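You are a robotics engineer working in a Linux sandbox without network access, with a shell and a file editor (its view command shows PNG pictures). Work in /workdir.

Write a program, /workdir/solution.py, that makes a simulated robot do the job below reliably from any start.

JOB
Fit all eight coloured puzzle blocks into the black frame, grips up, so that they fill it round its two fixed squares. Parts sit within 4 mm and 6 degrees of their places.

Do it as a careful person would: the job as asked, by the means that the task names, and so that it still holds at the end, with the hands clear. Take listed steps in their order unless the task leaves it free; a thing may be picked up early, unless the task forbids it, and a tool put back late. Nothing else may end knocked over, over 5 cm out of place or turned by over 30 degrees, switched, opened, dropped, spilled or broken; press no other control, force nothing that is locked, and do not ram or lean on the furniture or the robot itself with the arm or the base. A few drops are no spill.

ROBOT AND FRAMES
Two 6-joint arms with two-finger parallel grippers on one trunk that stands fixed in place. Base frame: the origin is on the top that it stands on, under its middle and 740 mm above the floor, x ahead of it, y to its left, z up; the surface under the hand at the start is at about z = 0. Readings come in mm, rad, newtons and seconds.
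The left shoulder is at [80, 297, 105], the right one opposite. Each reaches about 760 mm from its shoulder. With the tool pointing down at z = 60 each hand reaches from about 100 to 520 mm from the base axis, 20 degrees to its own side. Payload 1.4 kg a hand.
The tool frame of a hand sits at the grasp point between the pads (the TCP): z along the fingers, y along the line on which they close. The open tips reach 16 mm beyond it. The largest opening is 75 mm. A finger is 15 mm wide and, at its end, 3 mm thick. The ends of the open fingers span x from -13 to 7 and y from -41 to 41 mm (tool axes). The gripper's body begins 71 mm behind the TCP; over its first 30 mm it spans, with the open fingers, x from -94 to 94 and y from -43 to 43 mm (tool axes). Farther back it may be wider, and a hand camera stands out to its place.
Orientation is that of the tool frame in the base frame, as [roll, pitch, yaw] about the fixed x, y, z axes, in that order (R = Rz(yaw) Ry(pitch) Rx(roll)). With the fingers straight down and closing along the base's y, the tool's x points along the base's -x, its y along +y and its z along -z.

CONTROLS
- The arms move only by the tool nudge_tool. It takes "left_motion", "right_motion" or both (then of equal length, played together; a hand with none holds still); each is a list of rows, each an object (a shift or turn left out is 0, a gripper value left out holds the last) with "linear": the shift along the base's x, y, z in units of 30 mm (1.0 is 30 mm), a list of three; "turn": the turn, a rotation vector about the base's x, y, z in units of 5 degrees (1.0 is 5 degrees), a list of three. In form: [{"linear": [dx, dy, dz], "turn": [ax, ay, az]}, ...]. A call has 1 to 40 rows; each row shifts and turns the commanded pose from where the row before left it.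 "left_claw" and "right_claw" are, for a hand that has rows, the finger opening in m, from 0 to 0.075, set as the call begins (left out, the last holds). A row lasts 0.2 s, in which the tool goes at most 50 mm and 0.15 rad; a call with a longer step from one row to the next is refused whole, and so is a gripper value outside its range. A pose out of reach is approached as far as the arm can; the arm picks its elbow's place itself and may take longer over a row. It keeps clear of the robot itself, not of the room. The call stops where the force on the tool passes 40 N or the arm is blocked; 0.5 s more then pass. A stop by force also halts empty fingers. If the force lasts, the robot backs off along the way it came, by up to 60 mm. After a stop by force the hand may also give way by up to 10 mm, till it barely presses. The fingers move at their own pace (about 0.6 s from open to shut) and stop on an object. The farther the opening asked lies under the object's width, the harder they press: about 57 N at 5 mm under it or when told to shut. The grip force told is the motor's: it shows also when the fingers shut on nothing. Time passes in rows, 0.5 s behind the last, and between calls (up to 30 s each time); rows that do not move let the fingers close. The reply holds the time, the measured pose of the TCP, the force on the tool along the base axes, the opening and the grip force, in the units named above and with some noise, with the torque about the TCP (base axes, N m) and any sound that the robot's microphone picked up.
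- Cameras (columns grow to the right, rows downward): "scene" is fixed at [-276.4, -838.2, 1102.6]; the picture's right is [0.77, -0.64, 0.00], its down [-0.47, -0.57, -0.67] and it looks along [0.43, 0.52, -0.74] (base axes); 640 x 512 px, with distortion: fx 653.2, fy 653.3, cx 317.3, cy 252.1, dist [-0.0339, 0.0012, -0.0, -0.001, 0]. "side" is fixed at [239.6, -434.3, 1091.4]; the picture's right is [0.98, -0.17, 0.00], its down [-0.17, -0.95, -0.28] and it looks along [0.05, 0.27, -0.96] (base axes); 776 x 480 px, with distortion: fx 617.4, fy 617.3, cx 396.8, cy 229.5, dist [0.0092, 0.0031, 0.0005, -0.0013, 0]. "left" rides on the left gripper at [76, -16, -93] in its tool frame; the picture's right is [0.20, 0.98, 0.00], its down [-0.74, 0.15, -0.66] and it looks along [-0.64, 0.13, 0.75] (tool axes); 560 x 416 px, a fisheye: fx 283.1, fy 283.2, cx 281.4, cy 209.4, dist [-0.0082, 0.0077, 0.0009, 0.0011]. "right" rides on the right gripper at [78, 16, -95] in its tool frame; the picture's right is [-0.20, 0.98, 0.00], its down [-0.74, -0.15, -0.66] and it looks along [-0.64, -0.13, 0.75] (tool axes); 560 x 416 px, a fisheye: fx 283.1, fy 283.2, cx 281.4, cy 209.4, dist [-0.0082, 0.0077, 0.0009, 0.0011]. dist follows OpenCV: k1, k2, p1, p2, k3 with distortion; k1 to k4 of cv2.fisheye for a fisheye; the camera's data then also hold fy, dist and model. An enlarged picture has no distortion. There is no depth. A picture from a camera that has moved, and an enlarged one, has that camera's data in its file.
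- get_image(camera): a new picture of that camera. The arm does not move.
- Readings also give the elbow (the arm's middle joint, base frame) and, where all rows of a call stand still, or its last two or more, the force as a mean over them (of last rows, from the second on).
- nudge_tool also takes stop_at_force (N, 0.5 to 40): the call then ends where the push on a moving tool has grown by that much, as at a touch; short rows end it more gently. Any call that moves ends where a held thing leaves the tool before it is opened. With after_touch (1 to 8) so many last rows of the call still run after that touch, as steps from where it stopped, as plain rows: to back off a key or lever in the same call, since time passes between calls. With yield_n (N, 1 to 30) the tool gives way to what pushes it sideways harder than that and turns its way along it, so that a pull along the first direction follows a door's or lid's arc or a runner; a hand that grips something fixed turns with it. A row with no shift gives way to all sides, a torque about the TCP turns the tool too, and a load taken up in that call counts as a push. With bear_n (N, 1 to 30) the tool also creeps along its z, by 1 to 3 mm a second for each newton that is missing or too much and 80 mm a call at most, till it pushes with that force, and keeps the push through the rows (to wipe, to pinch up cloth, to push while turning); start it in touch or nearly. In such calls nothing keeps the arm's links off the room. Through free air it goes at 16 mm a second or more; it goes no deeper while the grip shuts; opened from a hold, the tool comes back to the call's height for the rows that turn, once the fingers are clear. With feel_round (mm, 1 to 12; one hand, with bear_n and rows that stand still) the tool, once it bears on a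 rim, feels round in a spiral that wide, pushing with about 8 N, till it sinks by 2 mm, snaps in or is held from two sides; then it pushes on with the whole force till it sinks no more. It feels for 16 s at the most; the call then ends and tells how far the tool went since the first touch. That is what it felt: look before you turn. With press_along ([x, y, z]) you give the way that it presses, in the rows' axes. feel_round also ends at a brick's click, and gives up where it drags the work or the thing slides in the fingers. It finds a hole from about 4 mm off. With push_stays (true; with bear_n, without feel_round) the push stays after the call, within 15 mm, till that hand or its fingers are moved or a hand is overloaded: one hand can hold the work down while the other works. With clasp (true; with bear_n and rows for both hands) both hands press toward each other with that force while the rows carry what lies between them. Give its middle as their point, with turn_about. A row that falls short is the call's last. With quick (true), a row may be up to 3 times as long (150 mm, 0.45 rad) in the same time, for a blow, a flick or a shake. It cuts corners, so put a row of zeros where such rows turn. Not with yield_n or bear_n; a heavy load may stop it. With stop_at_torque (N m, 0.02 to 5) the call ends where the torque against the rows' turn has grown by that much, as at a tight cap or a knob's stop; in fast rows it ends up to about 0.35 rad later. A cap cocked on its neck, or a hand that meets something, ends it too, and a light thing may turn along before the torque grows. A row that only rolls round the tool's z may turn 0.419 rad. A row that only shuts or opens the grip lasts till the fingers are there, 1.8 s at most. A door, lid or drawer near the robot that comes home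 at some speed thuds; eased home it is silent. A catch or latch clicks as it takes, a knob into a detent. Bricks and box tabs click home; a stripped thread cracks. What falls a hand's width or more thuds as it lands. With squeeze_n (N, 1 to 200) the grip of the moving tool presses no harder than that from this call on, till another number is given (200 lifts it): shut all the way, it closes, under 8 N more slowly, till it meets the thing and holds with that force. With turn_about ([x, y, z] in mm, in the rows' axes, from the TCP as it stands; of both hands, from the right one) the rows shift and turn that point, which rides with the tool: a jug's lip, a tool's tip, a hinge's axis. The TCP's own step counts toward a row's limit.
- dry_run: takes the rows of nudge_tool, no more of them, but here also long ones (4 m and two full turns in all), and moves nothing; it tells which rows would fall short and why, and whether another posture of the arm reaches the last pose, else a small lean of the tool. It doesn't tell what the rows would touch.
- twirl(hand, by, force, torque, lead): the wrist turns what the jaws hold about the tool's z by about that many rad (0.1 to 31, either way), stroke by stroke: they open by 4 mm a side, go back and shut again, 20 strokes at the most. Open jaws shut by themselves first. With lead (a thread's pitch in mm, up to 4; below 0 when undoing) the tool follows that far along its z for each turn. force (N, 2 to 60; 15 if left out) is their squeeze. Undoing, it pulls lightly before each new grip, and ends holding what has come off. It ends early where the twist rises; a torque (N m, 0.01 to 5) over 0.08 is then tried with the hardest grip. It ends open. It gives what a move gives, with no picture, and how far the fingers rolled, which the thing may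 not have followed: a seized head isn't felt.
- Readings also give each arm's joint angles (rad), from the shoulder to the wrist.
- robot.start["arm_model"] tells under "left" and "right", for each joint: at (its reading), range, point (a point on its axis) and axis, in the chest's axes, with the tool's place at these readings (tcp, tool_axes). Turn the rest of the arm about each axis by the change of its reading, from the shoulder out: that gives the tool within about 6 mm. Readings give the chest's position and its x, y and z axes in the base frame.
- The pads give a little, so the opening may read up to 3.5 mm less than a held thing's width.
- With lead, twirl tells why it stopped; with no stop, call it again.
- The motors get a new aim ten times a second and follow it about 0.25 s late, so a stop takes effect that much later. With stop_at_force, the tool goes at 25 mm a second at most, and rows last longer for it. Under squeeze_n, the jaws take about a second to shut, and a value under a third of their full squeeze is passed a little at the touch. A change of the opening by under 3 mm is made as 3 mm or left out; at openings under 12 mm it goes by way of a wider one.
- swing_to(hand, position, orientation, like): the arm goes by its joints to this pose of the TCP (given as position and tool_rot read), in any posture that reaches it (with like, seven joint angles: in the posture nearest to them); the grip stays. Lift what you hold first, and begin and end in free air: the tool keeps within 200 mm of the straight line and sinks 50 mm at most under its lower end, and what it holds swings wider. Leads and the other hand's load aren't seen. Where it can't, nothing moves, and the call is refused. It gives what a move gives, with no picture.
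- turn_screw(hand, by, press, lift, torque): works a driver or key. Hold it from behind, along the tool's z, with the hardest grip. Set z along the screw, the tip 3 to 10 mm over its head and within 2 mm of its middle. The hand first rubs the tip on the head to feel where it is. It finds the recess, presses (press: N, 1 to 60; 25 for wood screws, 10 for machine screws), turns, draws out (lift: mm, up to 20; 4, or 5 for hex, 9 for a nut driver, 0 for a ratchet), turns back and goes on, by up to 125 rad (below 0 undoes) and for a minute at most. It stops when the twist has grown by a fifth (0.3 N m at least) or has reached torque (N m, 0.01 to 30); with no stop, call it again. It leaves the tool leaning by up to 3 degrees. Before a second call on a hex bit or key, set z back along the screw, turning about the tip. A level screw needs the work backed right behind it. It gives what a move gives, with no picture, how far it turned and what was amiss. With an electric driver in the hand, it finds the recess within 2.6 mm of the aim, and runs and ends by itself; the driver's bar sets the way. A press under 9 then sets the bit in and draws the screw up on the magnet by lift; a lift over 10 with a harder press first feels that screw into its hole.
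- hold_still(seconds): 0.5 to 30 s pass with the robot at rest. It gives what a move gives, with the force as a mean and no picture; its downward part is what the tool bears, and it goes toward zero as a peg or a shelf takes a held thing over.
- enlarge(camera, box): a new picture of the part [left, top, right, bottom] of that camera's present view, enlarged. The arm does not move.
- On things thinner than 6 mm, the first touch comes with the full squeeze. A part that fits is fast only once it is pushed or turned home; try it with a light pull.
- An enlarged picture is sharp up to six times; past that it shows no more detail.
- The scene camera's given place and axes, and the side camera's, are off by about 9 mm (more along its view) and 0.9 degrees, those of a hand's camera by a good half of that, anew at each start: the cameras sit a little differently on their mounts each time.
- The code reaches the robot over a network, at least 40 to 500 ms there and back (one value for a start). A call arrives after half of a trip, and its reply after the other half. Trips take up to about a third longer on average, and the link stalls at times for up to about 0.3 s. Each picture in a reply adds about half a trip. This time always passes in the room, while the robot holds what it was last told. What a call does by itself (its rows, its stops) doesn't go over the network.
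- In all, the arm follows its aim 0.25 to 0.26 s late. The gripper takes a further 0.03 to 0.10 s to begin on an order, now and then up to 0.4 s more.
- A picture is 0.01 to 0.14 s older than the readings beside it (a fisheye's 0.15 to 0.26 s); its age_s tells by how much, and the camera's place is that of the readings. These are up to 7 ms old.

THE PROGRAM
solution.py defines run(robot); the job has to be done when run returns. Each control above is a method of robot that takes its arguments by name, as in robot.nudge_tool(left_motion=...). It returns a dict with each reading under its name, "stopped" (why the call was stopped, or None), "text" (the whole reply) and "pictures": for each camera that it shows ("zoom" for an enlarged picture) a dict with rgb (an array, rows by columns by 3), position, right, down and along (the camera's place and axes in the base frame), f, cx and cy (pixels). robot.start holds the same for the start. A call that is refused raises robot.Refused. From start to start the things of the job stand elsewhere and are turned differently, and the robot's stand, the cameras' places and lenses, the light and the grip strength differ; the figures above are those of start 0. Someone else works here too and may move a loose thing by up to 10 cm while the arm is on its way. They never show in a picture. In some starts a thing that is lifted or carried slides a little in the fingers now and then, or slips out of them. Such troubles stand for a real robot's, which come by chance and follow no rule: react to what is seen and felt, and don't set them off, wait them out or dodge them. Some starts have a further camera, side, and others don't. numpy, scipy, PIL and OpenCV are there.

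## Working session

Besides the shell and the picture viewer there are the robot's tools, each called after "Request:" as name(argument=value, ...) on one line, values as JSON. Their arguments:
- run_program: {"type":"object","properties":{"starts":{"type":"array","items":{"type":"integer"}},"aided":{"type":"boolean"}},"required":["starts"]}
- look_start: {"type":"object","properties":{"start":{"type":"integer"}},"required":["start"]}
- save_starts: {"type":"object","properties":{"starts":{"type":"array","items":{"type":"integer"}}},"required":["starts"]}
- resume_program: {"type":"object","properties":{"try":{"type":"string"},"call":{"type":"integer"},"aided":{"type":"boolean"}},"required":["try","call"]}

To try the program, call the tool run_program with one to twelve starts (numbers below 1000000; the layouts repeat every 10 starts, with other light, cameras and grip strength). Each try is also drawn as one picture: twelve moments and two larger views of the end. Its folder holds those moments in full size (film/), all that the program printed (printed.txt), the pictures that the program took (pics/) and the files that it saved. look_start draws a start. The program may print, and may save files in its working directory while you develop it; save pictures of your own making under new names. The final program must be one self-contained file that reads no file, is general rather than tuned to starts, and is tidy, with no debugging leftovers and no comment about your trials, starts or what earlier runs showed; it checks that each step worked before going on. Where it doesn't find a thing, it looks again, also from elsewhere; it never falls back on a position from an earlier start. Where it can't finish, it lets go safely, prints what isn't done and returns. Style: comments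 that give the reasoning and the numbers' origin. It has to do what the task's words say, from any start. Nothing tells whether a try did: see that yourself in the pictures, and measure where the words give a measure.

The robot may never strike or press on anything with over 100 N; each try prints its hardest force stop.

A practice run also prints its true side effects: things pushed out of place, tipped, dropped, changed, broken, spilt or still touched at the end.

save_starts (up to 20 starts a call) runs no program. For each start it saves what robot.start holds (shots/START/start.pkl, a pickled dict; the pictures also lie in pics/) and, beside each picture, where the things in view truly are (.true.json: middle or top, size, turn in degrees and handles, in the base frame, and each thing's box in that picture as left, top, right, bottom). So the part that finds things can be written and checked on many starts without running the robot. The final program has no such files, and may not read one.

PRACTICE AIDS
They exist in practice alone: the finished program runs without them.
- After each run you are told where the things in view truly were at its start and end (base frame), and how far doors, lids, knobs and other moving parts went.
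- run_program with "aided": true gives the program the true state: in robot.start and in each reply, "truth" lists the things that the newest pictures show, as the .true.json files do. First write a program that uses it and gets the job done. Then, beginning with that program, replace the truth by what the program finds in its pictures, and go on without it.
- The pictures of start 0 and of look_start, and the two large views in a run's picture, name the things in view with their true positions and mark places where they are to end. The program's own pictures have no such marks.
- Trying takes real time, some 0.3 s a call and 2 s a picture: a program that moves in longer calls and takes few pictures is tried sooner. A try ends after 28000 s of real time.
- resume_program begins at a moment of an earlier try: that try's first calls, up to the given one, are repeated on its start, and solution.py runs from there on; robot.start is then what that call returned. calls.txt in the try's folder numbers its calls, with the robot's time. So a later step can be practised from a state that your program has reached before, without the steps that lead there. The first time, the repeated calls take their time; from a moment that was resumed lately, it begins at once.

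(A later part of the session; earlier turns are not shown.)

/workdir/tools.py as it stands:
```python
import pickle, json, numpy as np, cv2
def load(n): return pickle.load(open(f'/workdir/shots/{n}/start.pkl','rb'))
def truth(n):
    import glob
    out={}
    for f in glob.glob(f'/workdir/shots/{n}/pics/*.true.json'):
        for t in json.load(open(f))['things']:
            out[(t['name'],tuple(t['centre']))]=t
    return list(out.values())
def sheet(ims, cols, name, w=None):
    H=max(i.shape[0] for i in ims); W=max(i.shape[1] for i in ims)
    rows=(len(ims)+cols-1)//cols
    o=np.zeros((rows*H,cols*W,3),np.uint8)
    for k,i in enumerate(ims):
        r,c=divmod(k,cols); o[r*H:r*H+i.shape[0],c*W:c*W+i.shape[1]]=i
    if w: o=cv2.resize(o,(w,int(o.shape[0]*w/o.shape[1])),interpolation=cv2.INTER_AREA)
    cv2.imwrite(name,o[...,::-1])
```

```bash
cd /workdir && ls && wc -l src/*.py debug.py dev.py tools.py && cat build.sh && cat src/a_geom.py src/b_view.py
```

```text
M15.pkl
build.sh
debug.py
dev.py
e3.py
e4.py
explore.py
kin.py
pics
puz.py
runs
shots
solution.py
src
start0
t1.pkl
t1.py
t10.py
t11.py
t12.py
t2.py
t3.py
t4.py
t5.py
t6.py
t7.py
t8.py
t9.py
tools.py
view
vis0.py
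  172 src/a_geom.py
  220 src/b_view.py
   82 src/c_find.py
  154 src/d_arm.py
   73 src/e_eye.py
   95 src/f_plan.py
  403 src/g_job.py
   37 debug.py
   28 dev.py
   17 tools.py
 1281 total
cd /workdir; cat src/[a-y]_*.py debug.py > solution.py
import itertools

import cv2
import numpy as np
from scipy.optimize import least_squares
from scipy.spatial import cKDTree
from scipy.spatial.transform import Rotation

# ---------------------------------------------------------------- the parts (mm)
CELL, COLUMNS, ROWS = 20.0, 7, 6
GAP = 0.5
FOOT, THICK, GRIP, TALL = 1.2, 10.6, 6.2, 27.7
WALL, RIM, BEVEL = 10.0, 11.0, 1.5
BOARD_Z, FLOOR_Z = 8.0, 13.0
SHAPES = {
    "red": [(0, 0), (-1, 0), (1, 0), (2, 0), (0, 1)],
    "orange": [(0, 0), (-1, 0), (1, 0), (-1, 1), (1, 1)],
    "yellow": [(0, 0), (0, 1), (-1, -1), (0, -1), (1, -1)],
    "green": [(0, 0), (-1, 0), (1, 0), (1, 1), (-1, -1)],
    "teal": [(0, 0), (1, 0), (2, 0), (0, -1), (-1, -1)],
    "blue": [(0, 0), (-1, 0), (1, 0), (0, -1), (1, -1)],
    "purple": [(0, 0), (0, 1), (0, -1), (-1, -1), (-2, -1)],
    "white": [(0, 0), (1, 0), (-1, 0), (-2, 0), (1, -1)],
}
HUES = {"red": 2, "orange": 23, "yellow": 48, "green": 108, "teal": 175, "blue": 212, "purple": 268}
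UP = np.array([0.0, 0.0, 1.0])


# ---------------------------------------------------------------- rigid poses (4 x 4)
def pose(shift=(0, 0, 0), turn=(0, 0, 0)):
    """A pose from a shift and a rotation vector."""
    T = np.eye(4)
    T[:3, :3] = cv2.Rodrigues(np.array(turn, float))[0]
    T[:3, 3] = shift
    return T


def inverse(T):
    out = np.eye(4)
    out[:3, :3] = T[:3, :3].T
    out[:3, 3] = -T[:3, :3].T @ T[:3, 3]
    return out


def moved(T, points):
    return np.asarray(points) @ T[:3, :3].T + T[:3, 3]


def turn_of(T):
    return Rotation.from_matrix(T[:3, :3]).as_rotvec()


def six(T):
    return np.r_[T[:3, 3], turn_of(T)]


def yaw_of(T):
    return np.arctan2(T[1, 0] - T[0, 1], T[0, 0] + T[1, 1])


def tilt_of(T):
    return np.arccos(np.clip(T[2, 2], -1, 1))


def unit(v):
    return v / (np.linalg.norm(v, axis=-1, keepdims=True) + 1e-12)


# ---------------------------------------------------------------- solid models
def rectangle(x, y, half_x, half_y):
    return np.array([[x - half_x, y - half_y], [x + half_x, y - half_y],
                     [x + half_x, y + half_y], [x - half_x, y + half_y]])


def outline(cells):
    """The corners of a block's outline, anticlockwise, GAP inside its cells."""
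    after = {}
    for x, y in cells:
        for dx, dy in ((0, -1), (1, 0), (0, 1), (-1, 0)):
            if (x + dx, y + dy) not in cells:
                after[2 * x + dx + dy, 2 * y + dy - dx] = (2 * x + dx - dy, 2 * y + dy + dx)
    ring = [min(after)]
    while after[ring[-1]] != ring[0]:
        ring.append(after[ring[-1]])
    ring = np.array(ring, float)
    way = np.sign(np.roll(ring, -1, 0) - ring)
    inward = np.c_[-way[:, 1], way[:, 0]]
    corners = ring * CELL / 2 + GAP * (inward + np.roll(inward, 1, 0))
    return corners[(way != np.roll(way, 1, 0)).any(1)]


def ring_edges(corners, z, face=1, spare=1.5):
    """Samples round a level ring: point, direction and the normals of the two faces that meet there.

    face is -1 for a ring under its side; spare is left free at each corner."""
    out = []
    for corner, side in zip(corners, np.roll(corners, -1, 0) - corners):
        length, way = np.linalg.norm(side), np.r_[unit(side), 0]
        out += [(np.r_[corner, z] + s * way, way, face * UP, np.cross(way, UP))
                for s in np.linspace(spare, length - spare, 7 * round(length / CELL))]
    return out


def post_edges(corners, low, high):
    """The same for the upright edges at a ring's corners."""
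    normals = np.cross(np.c_[unit(np.roll(corners, -1, 0) - corners), np.zeros(len(corners))], UP)
    return [((*corner, z), UP, normals[i], normals[i - 1])
            for i, corner in enumerate(corners) for z in np.linspace(low, high, 6)[1:-1]]


class Solid:
    """Edge samples to fit a part by, and boxes that tell what it hides."""

    def __init__(self, name, edges, boxes):
        self.name = name
        self.points, self.ways, self.first, self.second = np.array(edges, float).transpose(1, 0, 2)
        self.boxes = np.array(boxes, float)
        self.corners = np.array([list(itertools.product(*box.T)) for box in self.boxes])

    def crossed(self, points, eye):
        """Whether each line of sight meets the solid before its point, and whether behind it."""
        step = eye - points
        step = 1 / np.where(np.abs(step) < 1e-9, 1e-9, step)
        enter, leave = -np.inf, np.inf
        for k in range(3):
            a, b = ((self.boxes[:, side, k, None] - points[:, k]) * step[:, k] for side in (0, 1))
            enter, leave = np.maximum(enter, np.minimum(a, b)), np.minimum(leave, np.maximum(a, b))
        met = leave > enter
        return (met & (leave > 0) & (enter < 1)).any(0), (met & (leave <= 0)).any(0)


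def block_solid(name):
    """A block; its origin is under the middle of its grip."""
    cells, half = SHAPES[name], CELL / 2 - GAP
    boxes = [[(-GRIP, -GRIP, THICK), (GRIP, GRIP, TALL)]]
    spans = [(a, b) for a in cells for b in cells if a != b and a[0] <= b[0] and a[1] <= b[1]
             and all((x, y) in cells for x in range(a[0], b[0] + 1) for y in range(a[1], b[1] + 1))]
    for a, b in spans:
        if not any((c, d) != (a, b) and min(*np.subtract(a, c), *np.subtract(d, b)) >= 0 for c, d in spans):
            boxes.append([(*(CELL * np.array(a) - half), FOOT), (*(CELL * np.array(b) + half), THICK)])
    body, grip = outline(cells), rectangle(0, 0, GRIP, GRIP)
    edges = ring_edges(body, FOOT, -1) + ring_edges(body, THICK) + post_edges(body, FOOT, THICK)
    edges += ring_edges(grip, TALL) + post_edges(grip, THICK, TALL)
    return Solid(name, edges, boxes)


def cell_centre(cell):
    return CELL * (np.array(cell, float) - [(COLUMNS - 1) / 2, (ROWS - 1) / 2])


def frame_solid(fixed):
    """The frame with the given fixed squares; its origin is in the middle of its floor."""
    x, y = COLUMNS * CELL / 2 + GAP, ROWS * CELL / 2 + GAP
    X, Y, half = x + WALL, y + WALL, CELL / 2 - GAP
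    inner, outer, side = rectangle(0, 0, x, y)[::-1], rectangle(0, 0, X, Y), RIM - BEVEL
    edges = ring_edges(inner, 0, -1) + ring_edges(inner, side)
    edges += ring_edges(rectangle(0, 0, x + BEVEL, y + BEVEL)[::-1], RIM)
    # The outer edges are left out near the corners, where the board's black stops touch them.
    edges += ring_edges(outer, 0, -1, spare=22) + ring_edges(outer, RIM, spare=22)
    boxes = []
    for inset, top in ((0, side), (BEVEL, RIM)):
        boxes += [[(-X, -Y, 0), (-x - inset, Y, top)], [(x + inset, -Y, 0), (X, Y, top)],
                  [(-X, -Y, 0), (X, -y - inset, top)], [(-X, y + inset, 0), (X, Y, top)]]
        for centre in map(cell_centre, fixed):
            boxes.append([(*(centre - half + inset), 0), (*(centre + half - inset), top)])
            edges += ring_edges(rectangle(*centre, half - inset, half - inset), top)
    for centre in map(cell_centre, fixed):
        edges += ring_edges(rectangle(*centre, half, half), 0, -1) + post_edges(rectangle(*centre, half, half), 0, side)
    return Solid("frame", edges, boxes)


BLOCKS = {name: block_solid(name) for name in SHAPES}


# ---------------------------------------------------------------- pictures
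class View:
    """A picture with its lens model and the camera's pose as the robot gives it."""

    def __init__(self, picture):
        self.rgb = picture["rgb"].astype(np.float32)
        self.size = np.array(self.rgb.shape[1::-1])
        self.focal = np.array([picture["f"], picture.get("fy", picture["f"])])
        self.centre = np.array([picture["cx"], picture["cy"]])
        self.fisheye = picture.get("model") == "fisheye"
        self.dist = np.array(picture.get("dist", np.zeros(4)))
        self.pose = pose(picture["position"])
        axes = np.array([picture["right"], picture["down"], picture["along"]]).T
        self.pose[:3, :3] = Rotation.from_matrix(axes).as_matrix()
        self.masked = np.zeros(self.rgb.shape[:2], np.uint8)  # pixels that show the hand or nothing
        self.maps = {}

    def bend(self, square):
        k = self.dist
        return 1 + square * (k[0] + square * (k[1] + self.fisheye * square * (k[2] + square * k[3])))

    def project(self, points):
        """Pixels of points given in the camera's frame."""
        if self.fisheye:
            radius = np.hypot(points[..., :1], points[..., 1:2]) + 1e-9
            flat = points[..., :2] * np.arctan2(radius, points[..., 2:]) / radius
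        else:
            flat = np.clip(points[..., :2] / np.maximum(points[..., 2:], 1e-3), -3, 3)
        return flat * self.bend((flat ** 2).sum(-1, keepdims=True)) * self.focal + self.centre

    def rays(self, pixels):
        flat = bent = (np.asarray(pixels, float) - self.centre) / self.focal
        for _ in range(4):
            flat = bent / self.bend((flat ** 2).sum(-1, keepdims=True))
        if not self.fisheye:
            return unit(np.concatenate([flat, np.ones_like(flat[..., :1])], -1))
        angle = np.linalg.norm(flat, axis=-1, keepdims=True)
        return np.concatenate([unit(flat) * np.sin(angle), np.cos(angle)], -1)

    def on_level(self, pixels, z):
        """Where the pixels' lines of sight meet the height z, in the base frame."""
        rays = self.rays(pixels) @ self.pose[:3, :3].T
        return self.pose[:3, 3] + rays * (z - self.pose[2, 3]) / np.minimum(rays[..., 2:], -1e-3)

    def shows(self, pixels, margin=0):
        inside = ((pixels >= margin) & (pixels <= self.size - 1 - margin)).all(-1)
        x, y = np.moveaxis(np.clip(pixels, 0, self.size - 1).round().astype(int), -1, 0)
        return inside & (self.masked[y, x] == 0)

    def likeness(self, name):
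        """For each pixel, from 0 to 1, how much it looks like the named part."""
        if not self.maps:
            smooth = cv2.GaussianBlur(self.rgb, (0, 0), 0.7)
            hue, saturation, value = cv2.split(cv2.cvtColor(smooth / 255, cv2.COLOR_RGB2HSV))
            plain = (saturation < 0.35) & (value > 0.22) & (self.masked == 0)
            level = np.median(value[plain]) if plain.any() else 0.5
            self.maps = {"hue": hue, "value": value / level, "saturation": saturation,
                         "vivid": ramp(saturation, 0.3, 0.55) * ramp(saturation * value / level, 0.08, 0.2)}
        if name not in self.maps:
            value, vivid = self.maps["value"], self.maps["vivid"]
            if name == "frame":
                found = ramp(value, 0.7, 0.45) * (1 - vivid)
            elif name == "white":
                found = np.log(value * (1 - self.maps["saturation"]) + 0.2)
            else:
                def away(hue):
                    return np.abs((self.maps["hue"] - hue + 180) % 360 - 180)
                rival = np.min([away(hue) for other, hue in HUES.items() if other != name], 0)
                found = vivid * ramp(rival - away(HUES[name]), -4, 4) * ramp(away(HUES[name]), 35, 25)
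            self.maps[name] = found.astype(np.float32)
        return self.maps[name]


def ramp(x, zero, one):
    return np.clip((x - zero) / (one - zero), 0, 1)


def sample(image, pixels):
    return cv2.remap(image, np.float32(pixels), None, cv2.INTER_LINEAR, borderMode=cv2.BORDER_REPLICATE)


# ---------------------------------------------------------------- fitting solids to edges
class Body:
    """A solid at a pose, with the spread (shift and turn along its own axes) that the pose may be off."""

    def __init__(self, solid, at, spread=None, held=False):
        self.solid, self.at, self.expected, self.spread = solid, at.copy(), at.copy(), spread
        self.held = held  # a held body moves with the camera
        self.seen = self.matched = 0

    @property
    def support(self):
        return self.matched / max(self.seen, 1)


def visible_edges(view, camera, body, bodies, margin):
    """A body's edge samples that the picture shows: indices, pixels, outward normals, and which are outline."""
    solid, T = body.solid, inverse(camera) @ body.at
    lifted = solid.points + 0.03 * (solid.first + solid.second)
    hidden, backed = solid.crossed(lifted, inverse(T)[:3, 3])
    index = np.flatnonzero(~hidden & view.shows(view.project(moved(T, solid.points)), margin))
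    for other in bodies:
        if other is not body and len(index):
            back = inverse(other.at)
            index = index[~other.solid.crossed(moved(back @ body.at, lifted[index]), moved(back, camera[:3, 3]))[0]]
    points = solid.points[index]
    pixels = view.project(moved(T, points))
    along = unit(view.project(moved(T, points + 0.1 * solid.ways[index])) - pixels)
    normals = along[:, ::-1] * [1, -1]
    away = solid.second[index] + np.where(backed[index, None], -1, 1) * solid.first[index]
    normals *= np.sign(((view.project(moved(T, points + 0.1 * away)) - pixels) * normals).sum(1, keepdims=True))
    return index, pixels, normals, ~backed[index]


def steps_across(image, pixels, normals, reach):
    """How much the image falls outward across each edge sample, at offsets half a pixel apart."""
    offsets = np.arange(-reach - 1.25, reach + 1.3, 0.5)
    line = pixels[:, None] + normals[:, None] * offsets[:, None]
    beside = (normals[:, ::-1] * [1.2, -1.2])[:, None]
    profile = (sample(image, line - beside) + sample(image, line) + sample(image, line + beside)) / 3
    return offsets[:-3] + 0.75, profile[:, :-3] - profile[:, 3:]


def nearest_peaks(offsets, steps, expected, width):
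    """The clearest step near each expected offset: where it is, and how strong."""
    peaks = steps[:, 1:-1] * ((steps[:, 1:-1] >= steps[:, 2:]) & (steps[:, 1:-1] > steps[:, :-2]))
    apart = np.abs(offsets[1:-1] - np.reshape(expected, (-1, 1))) / width
    peaks = peaks * (apart <= 1)
    best, rows = (peaks * np.exp(-apart ** 2)).argmax(1), np.arange(len(steps))
    before, top, after = (steps[rows, best + k] for k in range(3))
    shift = np.clip(0.25 * (before - after) / np.minimum(before - 2 * top + after, -1e-9), -0.5, 0.5)
    return offsets[best + 1] + shift, peaks[rows, best]


def consensus(offsets, evidence, normals, reach):
    """The shift in the picture that puts most edge samples on a step, as an offset for each.

    Taken one by one, samples would settle on whichever of several parallel edges lies nearest."""
    shifts = np.array([s for s in itertools.product(np.arange(-reach, reach + 1), repeat=2) if np.hypot(*s) <= reach])
    columns = np.rint((shifts @ normals.T - offsets[0]) * 2).astype(int)
    smooth = cv2.GaussianBlur(evidence, (9, 1), 2)
    scores = smooth[np.arange(len(normals)), columns].sum(1) * (1 - 0.1 * (shifts ** 2).sum(1) / reach ** 2)
    return normals @ shifts[scores.argmax()]


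def match_edges(view, camera, bodies, reach, coarse):
    """Pairs each body's visible edge samples with places in the picture, up to `reach` pixels off.

    Coarse matching follows only the outline in the part's own colour, which nothing else is mistaken
    for. Fine matching takes every edge, save those that have another too close beside them."""
    edges = [visible_edges(view, camera, body, bodies, 3) for body in bodies]
    all_pixels, all_normals = (np.concatenate([e[k] for e in edges]) for k in (1, 2))
    tree = cKDTree(all_pixels)
    matches = []
    for body, (index, pixels, normals, rim) in zip(bodies, edges):
        keep = body.solid.first[index, 2] > 0.5 if body.solid.name == "white" else rim
        if len(index) and not coarse:
            near = np.minimum(tree.query(pixels, 8, distance_upper_bound=8)[1], len(all_pixels) - 1)
            apart = all_pixels[near] - pixels[:, None]
            across = np.abs((apart * normals[:, None]).sum(2))
            parallel = np.abs((all_normals[near] * normals[:, None]).sum(2)) > 0.9
            keep = ~(parallel & (across > 0.3) & (across < 3) & (np.linalg.norm(apart, axis=2) < 8)).any(1)
        index, pixels, normals = index[keep], pixels[keep], normals[keep]
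        offset = weight = np.zeros(0)
        if len(index) and coarse:
            offsets, steps = steps_across(view.likeness(body.solid.name), pixels, normals, reach)
            offset, strength = nearest_peaks(offsets, np.maximum(steps, 0), 0, reach)
            weight = ramp(strength, 0.08, 0.3)
        elif len(index):
            offsets, steps = steps_across(view.rgb, pixels, normals, reach)
            steps = np.linalg.norm(steps, axis=2)
            expected = consensus(offsets, np.sqrt(ramp(steps, 4, 60)), normals, reach) if reach > 3 else 0
            offset, strength = nearest_peaks(offsets, steps, expected, min(reach, 3))
            weight = ramp(strength, 4, 25)
        matches.append((index, pixels + normals * offset[:, None], normals, weight))
    return matches


def refine(view, bodies, reaches, camera=None, camera_spread=None, coarse=False):
    """Moves the bodies that have a spread, and the camera if it has one, till the edges fit. Returns the camera."""
    camera = expected = view.pose if camera is None else camera
    size = 6 * len(bodies) + 6
    for reach in reaches:
        matches = match_edges(view, camera, bodies, reach, coarse)
        for round_ in range(3):
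            scale = 0.3 * reach / (1 + round_ * (0.5 if coarse else 0.2 * reach))
            normal, pull = np.zeros((size, size)), np.zeros(size)
            for k, (body, (index, found, normals, weight)) in enumerate(zip(bodies, matches)):
                T = inverse(camera) @ body.at
                own = body.solid.points[index]
                points = moved(T, own)
                pixels = view.project(points)
                miss = ((found - pixels) * normals).sum(1)
                slope = np.array([((view.project(points + 0.01 * axis) - pixels) * normals).sum(1)
                                  for axis in np.eye(3)]).T * 100
                own_slope = slope @ T[:3, :3]
                J = np.c_[own_slope, np.cross(own, own_slope), -slope, -np.cross(points, slope)]
                J[:, 6:] *= not body.held
                # Neighbouring samples err alike, so each counts as if it were a pixel or more off.
                w = weight / (1 + (miss / scale) ** 2) / max(1, scale) ** 2
                rows = np.r_[6 * k:6 * k + 6, size - 6:size]
                normal[np.ix_(rows, rows)] += J.T @ (J * w[:, None])
                pull[rows] += J.T @ (w * miss)
                body.seen, body.matched = len(index), int(((np.abs(miss) < 1) & (weight > 0.1)).sum())
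            priors = [(b.spread, inverse(b.expected) @ b.at) for b in bodies] + [(camera_spread, inverse(expected) @ camera)]
            for k, (spread, off) in enumerate(priors):
                rows = np.arange(6 * k, 6 * k + 6)
                stiffness = 1e12 if spread is None else 1 / np.square(spread)
                normal[rows, rows] += stiffness
                pull[rows] -= stiffness * six(off)
            steps = np.linalg.solve(normal, pull).reshape(-1, 6)
            ride = camera @ pose(steps[-1, :3], steps[-1, 3:]) @ inverse(camera)
            camera = camera @ pose(steps[-1, :3], steps[-1, 3:])
            for body, step in zip(bodies, steps):
                body.at = body.at @ pose(step[:3], step[3:])
                if body.held:
                    body.at, body.expected = ride @ body.at, ride @ body.expected
    return camera
```

```bash
cd /workdir && cat src/c_find.py src/d_arm.py
```

```text
# ---------------------------------------------------------------- finding a part anywhere in a picture
PIXEL, TILE = 2.0, 200  # mm: the grain of the view from above, and the tiles it is searched in


def from_above(view, name, centre, half, z):
    """The likeness map as seen from above on the height z, and where the picture covers it."""
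    steps = np.arange(-half, half + 1) * PIXEL
    x, y = np.meshgrid(centre[0] + steps, centre[1] + steps)
    pixels = view.project(moved(inverse(view.pose), np.dstack([x, y, np.full_like(x, z)])))
    seen, likeness = view.shows(pixels), sample(view.likeness(name), pixels)
    if name == "white":
        # White is as light as the table: what marks it is a light strip narrower than 30 mm.
        disc = cv2.getStructuringElement(cv2.MORPH_ELLIPSE, (15, 15))
        likeness = ramp(cv2.morphologyEx(likeness, cv2.MORPH_TOPHAT, disc), 0.03, 0.25)
    return likeness, seen


def stencil(solid, yaw, slant, half, level):
    """Weights that give 1 for the solid's silhouette on a clear ground and 0 for any even ground."""
    corners = moved(pose(turn=yaw * UP), solid.corners)
    if solid.name == "white":
        corners = corners[:, 1::2]  # only its top faces are light
    flat = (corners[..., :2] + (corners[..., 2:] - level) * slant) / PIXEL + half
    inside = np.zeros((2 * half + 1,) * 2, np.uint8)
    for box in flat:
        cv2.fillConvexPoly(inside, cv2.convexHull(np.int32(box * 16)), 1, shift=4)
    ring = cv2.dilate(inside, np.ones((7, 7), np.uint8)) - inside
    return np.float32(inside / inside.sum() - ring / ring.sum())


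def guesses(view, solid, centre, radius, z):
    """Flat poses on the height z that the picture suggests for a solid, the best first."""
    reach = round((np.abs(solid.boxes).max() * 1.42 + 20) / PIXEL)
    half, eye, found = round(TILE / 2 / PIXEL), view.pose[:3, 3], []
    count = int(np.ceil(2 * radius / TILE))
    for tile in itertools.product((np.arange(count) - (count - 1) / 2) * TILE, repeat=2):
        middle = centre[:2] + np.array(tile)
        likeness, seen = from_above(view, solid.name, middle, half + reach, z + THICK)
        slant = (middle - eye[:2]) / (eye[2] - z)
        if (likeness * seen).sum() * PIXEL ** 2 < CELL ** 2:
            continue
        likeness[~seen] = 0.25
        slant /= max(1, np.linalg.norm(slant) / 2)
        for yaw in np.radians(np.arange(0, 180, 6) if solid.name == "frame" else np.arange(0, 360, 12)):
            scores = cv2.matchTemplate(likeness, stencil(solid, yaw, slant, reach, THICK), cv2.TM_CCORR)
            _, score, _, spot = cv2.minMaxLoc(scores)
            found.append((score, yaw, middle + (np.array(spot) - half) * PIXEL))
    kept = []
    for score, yaw, place in sorted(found, key=lambda guess: -guess[0]):
        if score > 0.3 and all(np.linalg.norm(place - p) > 15 or np.cos(yaw - a) < 0.9 for _, a, p in kept):
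            kept.append((score, yaw, place))
    return [(score, pose([*place, z], yaw * UP)) for score, yaw, place in kept]


def reaches_for(view, point, distance):
    """For something up to a distance off at a point: the search lengths in pixels, coarse and fine."""
    per_mm = view.focal[0] / np.linalg.norm(point - view.pose[:3, 3])
    coarse = [round(distance * per_mm * 0.7 ** k) + 2 for k in range(9) if distance * 0.7 ** k > 1.8]
    return coarse, [round(2.5 * per_mm) + 1, 3, 2, 2]


def fit(view, solid, at, spread=(20, 20, 6, 0.15, 0.15, 0.3), distance=10):
    """Fits one solid. Left out, the spread is that of a flat guess, which may turn out to lie tilted."""
    body = Body(solid, at, spread)
    coarse, fine = reaches_for(view, at[:3, 3], distance)
    refine(view, [body], coarse, coarse=True)
    refine(view, [body], fine)
    return body


def search(view, solid, centre, radius, z):
    """The best fit of a solid within a radius of a place, or None."""
    best = None
    for _, at in guesses(view, solid, centre, radius, z)[:5]:
        body = fit(view, solid, at)
        if best is None or body.matched * body.support > best.matched * best.support:
            best = body
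        if best.support > 0.7:
            break
    return best


# ---------------------------------------------------------------- the arm
BENT = 0.3  # rad: the least bend of the elbow, short of where the stretched arm loses its way


class Kinematics:
    """The six turning joints of one arm, from robot.start["arm_model"]."""

    def __init__(self, start, side):
        model, chest = start["arm_model"][side], np.array(start["chest position"])
        self.used = [i for i, (low, high) in enumerate(model["range"]) if high > low]
        self.zero = np.array(model["at"])[self.used]
        self.low, self.high = np.array(model["range"])[self.used].T
        self.points = np.array(model["point"])[self.used] + chest
        self.axes = unit(np.array(model["axis"])[self.used])
        self.tool = pose(np.array(model["tcp"]) + chest)
        self.tool[:3, :3] = Rotation.from_matrix(np.array(model["tool_axes"]).T).as_matrix()

    def chain(self, joints):
        """The tool's pose, and each joint's point and axis."""
        T, points, axes = np.eye(4), np.zeros((6, 3)), np.zeros((6, 3))
        for i, angle in enumerate(joints - self.zero):
            points[i], axes[i] = T[:3, :3] @ self.points[i] + T[:3, 3], T[:3, :3] @ self.axes[i]
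            step = pose(turn=self.axes[i] * angle)
            step[:3, 3] = self.points[i] - step[:3, :3] @ self.points[i]
            T = T @ step
        return T @ self.tool, points, axes

    def forward(self, joints):
        return self.chain(joints)[0]

    def solve(self, goal, joints, margin=0.0):
        """Joint angles for a pose, starting from the given ones, and the miss that is left (mm; 1 rad is 200)."""
        lever, last = np.array([1, 1, 1, 200, 200, 200]), np.inf
        for _ in range(40):
            T, points, axes = self.chain(joints)
            miss = lever * np.r_[goal[:3, 3] - T[:3, 3], cv2.Rodrigues(goal[:3, :3] @ T[:3, :3].T)[0].ravel()]
            size = np.linalg.norm(miss)
            if size < 0.005 or abs(last - size) < 0.002 * size:
                break
            J = np.r_[np.cross(axes, T[:3, 3] - points).T, axes.T] * lever[:, None]
            step = np.linalg.solve(J.T @ J + 20 * np.eye(6), J.T @ miss)
            joints = np.clip(joints + step / max(1, np.abs(step).max() / 0.5), self.low + margin, self.high - margin)
            last = size
        return joints, size

    def posture(self, goal):
        """Joint angles for a pose with some travel to spare in every joint, or None."""
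        seed = np.array([self.bearing(goal[:3, 3]), 0.5, 1.3, 1.3, np.pi / 2, 0.0])
        joints, miss = self.solve(goal, seed, margin=0.07)
        return joints if miss < 0.5 and joints[2] > BENT else None

    def bearing(self, point):
        return np.arctan2(*(point - self.points[0])[1::-1])

    def radius(self, point):
        return np.hypot(*(point - self.points[0])[:2])

    def at(self, radius, bearing, z):
        return np.array([*(self.points[0, :2] + radius * np.array([np.cos(bearing), np.sin(bearing)])), z])


class Stopped(Exception):
    """The robot ended a move early."""


class Arm:
    """Moves one arm by its joints.

    Friction leaves each joint short of its aim, by `centre` plus or minus `band` according to the way
    it last turned. Both are learnt from every move and added to the aims."""

    def __init__(self, robot, side):
        self.robot, self.side = robot, side
        self.model = Kinematics(robot.start, side)
        self.read(robot.start)
        self.aim = self.joints.copy()  # the commanded posture, which no reading tells
        self.centre, self.band = np.zeros(6), np.array([5, 22, 13, 12, 13, 14]) / 1000

    def read(self, reply):
        side = self.side
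        self.tool = pose(reply[side + "_position"])
        self.tool[:3, :3] = Rotation.from_euler("xyz", reply[side + "_tool_rot"]).as_matrix()
        # The pose is told more finely than the joint angles are.
        self.joints = self.model.solve(self.tool, np.array(reply[side + "_joint angles"])[self.model.used])[0]
        self.opening = reply[side + "_grip_width"]

    def play(self, aims, opening=None, **options):
        """Runs through joint aims, a row each, or several where one would be too long."""
        path = [self.aim]
        for aim in aims:
            step = inverse(self.model.forward(path[-1])) @ self.model.forward(aim)
            count = int(max(np.linalg.norm(step[:3, 3]) / 42, np.linalg.norm(turn_of(step)) / 0.13)) + 1
            path += list(np.linspace(path[-1], aim, count + 1)[1:])
        claw = {} if opening is None else {self.side + "_claw": opening / 1000}
        for first in range(0, len(path) - 1, 40):
            part = path[first:first + 41]
            poses = [self.model.forward(joints) for joints in part]
            rows = [{"linear": ((b[:3, 3] - a[:3, 3]) / 30).round(6).tolist(),
                     "turn": (np.degrees(turn_of(b @ inverse(a))) / 5).round(6).tolist()}
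                    for a, b in zip(poses, poses[1:])]
            reply = self.robot.nudge_tool(**{self.side + "_motion": rows}, **claw, **options)
            self.read(reply)
            self.aim = self.joints.copy() if reply["stopped"] else part[-1]
            if reply["stopped"]:
                raise Stopped(reply["stopped"])

    def follow(self, path, opening=None, learn=True, **options):
        """Takes the joints themselves along a path of postures."""
        path = np.array(path)
        turning = np.diff(path, axis=0, prepend=[self.joints])
        way = np.sign(turning) * (np.abs(path - self.joints).max(0) > 0.0015)
        aims = path + self.centre + way * self.band
        # The slack is taken up first, so that all joints set off together.
        ready = self.joints + self.centre + 0.7 * way[0] * self.band
        self.play([ready, *aims, aims[-1]], opening, **options)
        if learn:
            steady = (way[-3:] == way[-1]).all(0) & (way[-1] != 0)
            short = np.clip(path[-1] - self.joints, -0.02, 0.02) * steady
            self.centre += 0.4 * short
            self.band = np.clip(self.band + 0.12 * short * way[-1], 0.002, 0.045)

    def line(self, goal, pace):
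        """Postures to a pose, `pace` mm apart; the tool swings round the shoulder and keeps its height."""
        model = self.model
        last = model.posture(goal)
        last = model.solve(goal, self.joints, margin=0.05)[0] if last is None else last
        ends = [(model.radius(p), model.bearing(p), p[2]) for p in (self.tool[:3, 3], model.forward(last)[:3, 3])]
        length = max(np.linalg.norm(goal[:3, 3] - self.tool[:3, 3]), 250 * np.abs(last - self.joints).max())
        count = int(length / pace) + 1
        path = []
        for share in np.linspace(0, 1, count + 1)[1:-1]:
            joints = self.joints + share * (last - self.joints)
            between = model.forward(joints)
            between[:3, 3] = model.at(*np.average(ends, 0, [1 - share, share]))
            fitted, miss = model.solve(between, joints, margin=0.03)
            path.append(fitted if miss < 1 and fitted[2] > BENT else joints)
        return path + [last]

    def go(self, goal, opening=None, pace=25, **options):
        self.follow(self.line(goal, pace), opening, **options)

    def settle(self, goal, within=1.5, tries=4):
        """Corrects till the tool is within some mm of a pose (a degree counts as 1 mm)."""
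        for _ in range(tries):
            off = six(inverse(self.tool) @ goal)
            if np.linalg.norm(off * [1, 1, 1, 57, 57, 57]) < within:
                return
            self.go(goal, pace=6)

    def grip(self, opening, **options):
        """Moves the fingers while every joint rests in the middle of its slack."""
        self.play([self.joints + self.centre] * 5, opening, **options)
```

```bash
cd /workdir && cat src/e_eye.py src/f_plan.py debug.py dev.py tools.py
```

```text
# ---------------------------------------------------------------- the hand's camera
TIP_X, TIP_Y, TIP_Z = 5.5, 1.5, 16.0  # a fingertip's corner nearest the camera; y from the pad outward
# Cuts through a finger, as the camera shows it: z, x of its back, y of its inner and outer face.
FINGER = [(16, -5.5, 0, 2.8), (0, -20, 0, 5.3), (-13, -30, 0.7, 7.4), (-33, -45, 2, 15.8),
          (-54, -60, 3.5, 24.5), (-66, -66, 4, 24.5)]
LENS_RIM = 0.97  # rad off its axis, the fisheye's picture turns black


class Eye:
    """The camera on a hand. Its pictures come placed by the arm's reading, with the hand masked out."""

    def __init__(self, robot, arm):
        self.robot, self.arm = robot, arm
        self.lens = View(robot.start["pictures"][arm.side])
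        self.mount = inverse(arm.tool) @ self.lens.pose

    def look(self, points=None, margin=8):
        """The whole picture, or an enlarged one of the given points."""
        camera = self.arm.tool @ self.mount
        if points is None:
            view = View(self.robot.get_image(camera=self.arm.side)["pictures"][self.arm.side])
            pixels = np.moveaxis(np.indices(view.size), 0, -1).transpose(1, 0, 2)
            view.masked[np.linalg.norm((pixels - view.centre) / view.focal, axis=2) > LENS_RIM] = 1
        else:
            pixels = self.lens.project(moved(inverse(camera), np.reshape(points, (-1, 3))))
            low = np.clip(pixels.min(0) - margin, 0, self.lens.size - 60)
            high = np.clip(pixels.max(0) + margin, low + 60, self.lens.size)
            box = [int(x) for x in (*low, *high)]
            view = View(self.robot.enlarge(camera=self.arm.side, box=box)["pictures"]["zoom"])
        view.pose = camera
        self.mask(view)
        return view

    def mask(self, view):
        half, spare, pieces = self.arm.opening / 2, 0.9, []
        for side in (-1, 1):
            cuts = [[(x, side * (half + y), z + spare) for x in (back - spare, TIP_X + spare)
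                     for y in (inner - spare, outer + spare)] for z, back, inner, outer in FINGER]
            pieces += [a + b for a, b in zip(cuts, cuts[1:])]
        pieces += [list(itertools.product((-60, 9), (y, y + 10), (-61, -110))) for y in range(-60, 60, 10)]
        for piece in pieces:
            points = moved(inverse(self.mount), piece)
            points[:, 2] = np.maximum(points[:, 2], 8)
            cv2.fillConvexPoly(view.masked, cv2.convexHull(np.int32(view.project(points) * 4)), 1, shift=2)

    def calibrate(self):
        """Shifts the camera's mount till the fingertips are where it sees them. Needs a light ground."""
        half = self.arm.opening / 2 + TIP_Y
        view = self.look(moved(self.arm.tool, list(itertools.product([TIP_X], (-half - 22, half + 22), (-15, 45)))))
        grain = 0.1
        y, z = np.meshgrid(np.arange(-half - 20, half + 20, grain), np.arange(45, -8, -grain))
        pixels = view.project(moved(inverse(self.mount), np.dstack([np.full_like(y, TIP_X), y, z])))
        light = sample(cv2.GaussianBlur(view.rgb.max(2), (0, 0), 0.6), pixels)
        labels = cv2.connectedComponents(np.uint8(light < np.mean(np.percentile(light, [2, 60]))))[1]
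        seen = []
        for label in set(labels[-1]) - {0, *labels[0], *labels[:, 0], *labels[:, -1]}:
            rows, columns = np.nonzero(labels == label)
            depth = (rows - rows.min()) * grain
            if depth.max() > 5 and np.ptp(columns[depth < 4]) * grain < 9:  # as slim as a fingertip
                column = round(columns[depth < 1.5].mean())
                seen.append((column, pixels[rows.min(), column]))
        if len(seen) != 2:
            return False
        seen = np.array([pixel for _, pixel in sorted(seen, key=lambda tip: tip[0])])
        tips = np.array([[TIP_X, -half, TIP_Z], [TIP_X, half, TIP_Z]])
        fit = least_squares(lambda shift: (view.project(moved(inverse(self.mount), tips - shift)) - seen).ravel(),
                            np.zeros(3))
        if np.abs(fit.fun).max() > 2.5 or np.linalg.norm(fit.x) > 25:
            return False
        self.mount = pose(fit.x) @ self.mount
        return True


# ---------------------------------------------------------------- the puzzle
def turned(cells, quarters):
    for _ in range(quarters % 4):
        cells = [(-y, x) for x, y in cells]
    return cells


def exact_cover(free, names):
    """For each block its grip's cell, quarter turns and cells, so that together they fill the free cells."""
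    if not names:
        return None if free else {}
    first = min(free)
    for name, quarters in itertools.product(names, range(4)):
        shape = turned(SHAPES[name], quarters)
        x, y = np.subtract(first, min(shape))
        cells = {(x + dx, y + dy) for dx, dy in shape}
        rest = exact_cover(free - cells, [n for n in names if n != name]) if cells <= free else None
        if rest is not None:
            return {name: ((x, y), quarters, cells), **rest}
    return None


class Puzzle:
    """The places of the blocks in the frame, and the room that is left between them."""

    def __init__(self, fixed, cover):
        self.solid = frame_solid(fixed)
        self.places = {name: pose([*cell_centre(cell), 0], quarters * np.pi / 2 * UP)
                       for name, (cell, quarters, _) in cover.items()}
        self.middles = {name: cell_centre(list(cells)).mean(0) for name, (_, _, cells) in cover.items()}
        owners = {cell: name for name, (_, _, cells) in cover.items() for cell in cells}
        # One row for each end of each cell side on a block's outline: the block, its neighbour, where, which way.
        self.joins = [(name, owners.get((x + dx, y + dy)), cell_centre((x + dx / 2 + end * dy, y + dy / 2 + end * dx)), (dx, dy))
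                      for (x, y), name in owners.items() for dx, dy in ((1, 0), (0, 1), (-1, 0), (0, -1))
                      for end in (-0.47, 0.47) if owners.get((x + dx, y + dy)) != name]

    def offset(self, name, at):
        """How far a block is from its place: x and y of its middle, and its turn."""
        shift, middle = at @ inverse(self.places[name]), np.r_[self.middles[name], 0]
        return np.r_[(moved(shift, middle) - middle)[:2], yaw_of(shift)]

    def shifted(self, name, offset, z):
        middle = np.r_[self.middles[name], 0]
        return pose(middle + [*offset[:2], z], offset[2] * UP) @ pose(-middle) @ self.places[name]

    def gaps(self, offsets):
        """The gap in mm at each join, for the given offsets of all blocks."""
        def shift(name, point):
            if name is None:
                return np.zeros(2)
            (x, y), offset = point - self.middles[name], offsets[name]
            return offset[:2] + offset[2] * np.array([-y, x])
        return np.array([2 * GAP + (shift(other, point) - shift(name, point)) @ way
                         for name, other, point, way in self.joins])

    def best_offset(self, name, placed):
        """The offset that leaves the most room for this block and for those still to come."""
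        known = {other: self.offset(other, at) for other, at in placed.items() if other != name}
        free = [other for other in self.places if other not in known]
        scale = np.tile([1, 1, 1 / 30], len(free))

        def gaps(x):
            return self.gaps({**known, **dict(zip(free, (x * scale).reshape(-1, 3)))})
        base = gaps(0 * scale)
        slopes = np.array([gaps(x) - base for x in np.eye(len(scale))]).T
        x = least_squares(lambda x: np.exp(np.minimum(-(base + slopes @ x) / 0.8, 20)), 0 * scale).x
        return (x * scale).reshape(-1, 3)[free.index(name)]

    def room(self, name, at, placed):
        """The narrowest gap between a block and the frame or the placed blocks."""
        offsets = {other: np.zeros(3) for other in self.places}
        offsets.update({other: self.offset(other, T) for other, T in {**placed, name: at}.items()})
        counts = [own == name and (other is None or other in placed) for own, other, _, _ in self.joins]
        return self.gaps(offsets)[counts].min(initial=2 * GAP)


# ---------------------------------------------------------------- holding a block
PAD = np.array([-1.0, 0.0, 9.5])  # the middle of the pads' last 13 mm, in the tool's frame


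def pointing(place, heading, lean):
    """A tool pose with the fingers down, leaning toward the heading; the camera trails them."""
    return pose(place, heading * UP) @ pose(turn=(0, np.pi - lean, 0))


def hold_pose(heading, lean):
    """The tool's pose in the frame of a block whose grip it holds, the tips 3.5 mm over the block's body."""
    height = THICK + 3.5 + 6.5 * (np.cos(lean) + np.sin(abs(lean)))
    return pointing(height * UP, heading, lean) @ pose(-PAD)


def backed(tool, distance):
    return tool @ pose(-distance * UP)


import pickle, traceback, os, time
np.set_printoptions(precision=2,suppress=True,linewidth=190)
LOG=[]; NV=[0]
def overlay(view,bodies,camera=None,z=1.0,gamma=.7):
    camera=view.pose if camera is None else camera
    im=cv2.resize((255*(view.rgb/255)**gamma).astype(np.uint8),None,fx=z,fy=z,interpolation=cv2.INTER_CUBIC)
    m=cv2.resize(view.masked,im.shape[1::-1],interpolation=cv2.INTER_NEAREST)
    cv2.drawContours(im,cv2.findContours(m,cv2.RETR_LIST,cv2.CHAIN_APPROX_NONE)[0],-1,(0,255,255),1)
    for b in bodies:
        i,px,n,rim=visible_edges(view,camera,b,bodies,0)
        for u,r in zip(px,rim): cv2.circle(im,tuple(int(round(x)) for x in (u+.5)*z-.5),1,(255,0,255) if r else (255,255,0),-1)
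    return im
def note(*w):
    if len(w)>1 and isinstance(w[1],View):
        tag,v,B,cam=w; NV[0]+=1; os.makedirs('ov',exist_ok=True)
        cv2.imwrite(f'ov/{NV[0]:03d}.jpg',overlay(v,B,cam)[...,::-1])
        d={k:x for k,x in v.__dict__.items() if k!='maps'}; d['rgb']=cv2.imencode('.png',v.rgb.astype(np.uint8))[1]; d['masked']=cv2.imencode('.png',v.masked)[1]
        pickle.dump((tag,d,[(b.solid.name,b.at,b.expected,b.held,b.seen,b.matched) for b in B],cam),open(f'ov/{NV[0]:03d}.pkl','wb'))
        print(f'   [{NV[0]}]',tag,' '.join(f'{b.solid.name[:3]} {b.support:.2f}/{b.seen}' for b in B))
    else: print(*[f'{x:.2f}' if isinstance(x,float) else x for x in w])
class Logged:
    def __init__(s,robot): s.r=robot; s.start=robot.start; s.Refused=robot.Refused; s.n=0
    def __getattr__(s,n):
        def f(**kw):
            r=getattr(s.r,n)(**kw); s.n+=1
            LOG.append((n,kw,{k:v for k,v in r.items() if k not in('pictures','text')}))
            if r.get('stopped'): print('STOPPED',s.n,r['stopped'])
            if 'sound' in r['text'].lower() or 'heard' in r['text'].lower(): print('SOUND',s.n,[l for l in r['text'].splitlines() if 'sound' in l.lower() or 'heard' in l.lower()])
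            return r
        return f
_run=run
def run(robot):
    try: _run(Logged(robot))
    except Exception: traceback.print_exc(file=__import__('sys').stdout)
    finally: pickle.dump(LOG,open('log.pkl','wb'))
import os
os.environ['OMP_NUM_THREADS']=os.environ['OPENBLAS_NUM_THREADS']='1'
import glob, time
from tools import *
for _f in sorted(glob.glob('/workdir/src/[a-y]_*.py')): exec(compile(open(_f).read(),_f,'exec'))
np.set_printoptions(precision=3,suppress=True,linewidth=170)
def overlay(view,bodies,camera=None,z=1.5,gamma=.7):
    camera=view.pose if camera is None else camera
    im=cv2.resize((255*(view.rgb/255)**gamma).astype(np.uint8),None,fx=z,fy=z,interpolation=cv2.INTER_CUBIC)
    m=cv2.resize(view.masked,im.shape[1::-1],interpolation=cv2.INTER_NEAREST)
    cv2.drawContours(im,cv2.findContours(m,cv2.RETR_LIST,cv2.CHAIN_APPROX_NONE)[0],-1,(0,255,255),1)
    for b in bodies:
        i,px,n,rim=visible_edges(view,camera,b,bodies,0)
        for u,r in zip(px,rim): cv2.circle(im,tuple(int(round(x)) for x in (u+.5)*z-.5),1,(255,0,255) if r else (255,255,0),-1)
    return im
def ov(run,n):
    f=glob.glob(f'/workdir/runs/{run:03d}_*/ov/{n:03d}.pkl')[0]; tag,d,B,cam=pickle.load(open(f,'rb'))
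    v=View.__new__(View); v.__dict__.update(d); v.maps={}; v.rgb=cv2.imdecode(d['rgb'],-1).astype(np.float32); v.masked=cv2.imdecode(d['masked'],-1)
    return tag,v,B,cam
def fixed_of(run):
    import re
    t=open(glob.glob(f'/workdir/runs/{run:03d}_*/printed.txt')[0]).read(); m=re.findall(r'squares (\[.*?\])',t); return eval(m[-1]) if m else []
def bodies_of(run,B): return [Body(BLOCKS[n] if n!='frame' else frame_solid(fixed_of(run)),at,None,h) for n,at,ex,h,s,m in B]
def show(run,ns,z=1.5,cols=2,name='view/s.png'):
    ims=[]
    for n in ns:
        tag,v,B,cam=ov(run,n); ims.append(overlay(v,bodies_of(run,B),cam,z))
    sheet(ims,cols,name)
import pickle, json, numpy as np, cv2
def load(n): return pickle.load(open(f'/workdir/shots/{n}/start.pkl','rb'))
def truth(n):
    import glob
    out={}
    for f in glob.glob(f'/workdir/shots/{n}/pics/*.true.json'):
        for t in json.load(open(f))['things']:
            out[(t['name'],tuple(t['centre']))]=t
    return list(out.values())
def sheet(ims, cols, name, w=None):
    H=max(i.shape[0] for i in ims); W=max(i.shape[1] for i in ims)
    rows=(len(ims)+cols-1)//cols
    o=np.zeros((rows*H,cols*W,3),np.uint8)
    for k,i in enumerate(ims):
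        r,c=divmod(k,cols); o[r*H:r*H+i.shape[0],c*W:c*W+i.shape[1]]=i
    if w: o=cv2.resize(o,(w,int(o.shape[0]*w/o.shape[1])),interpolation=cv2.INTER_AREA)
    cv2.imwrite(name,o[...,::-1])
```

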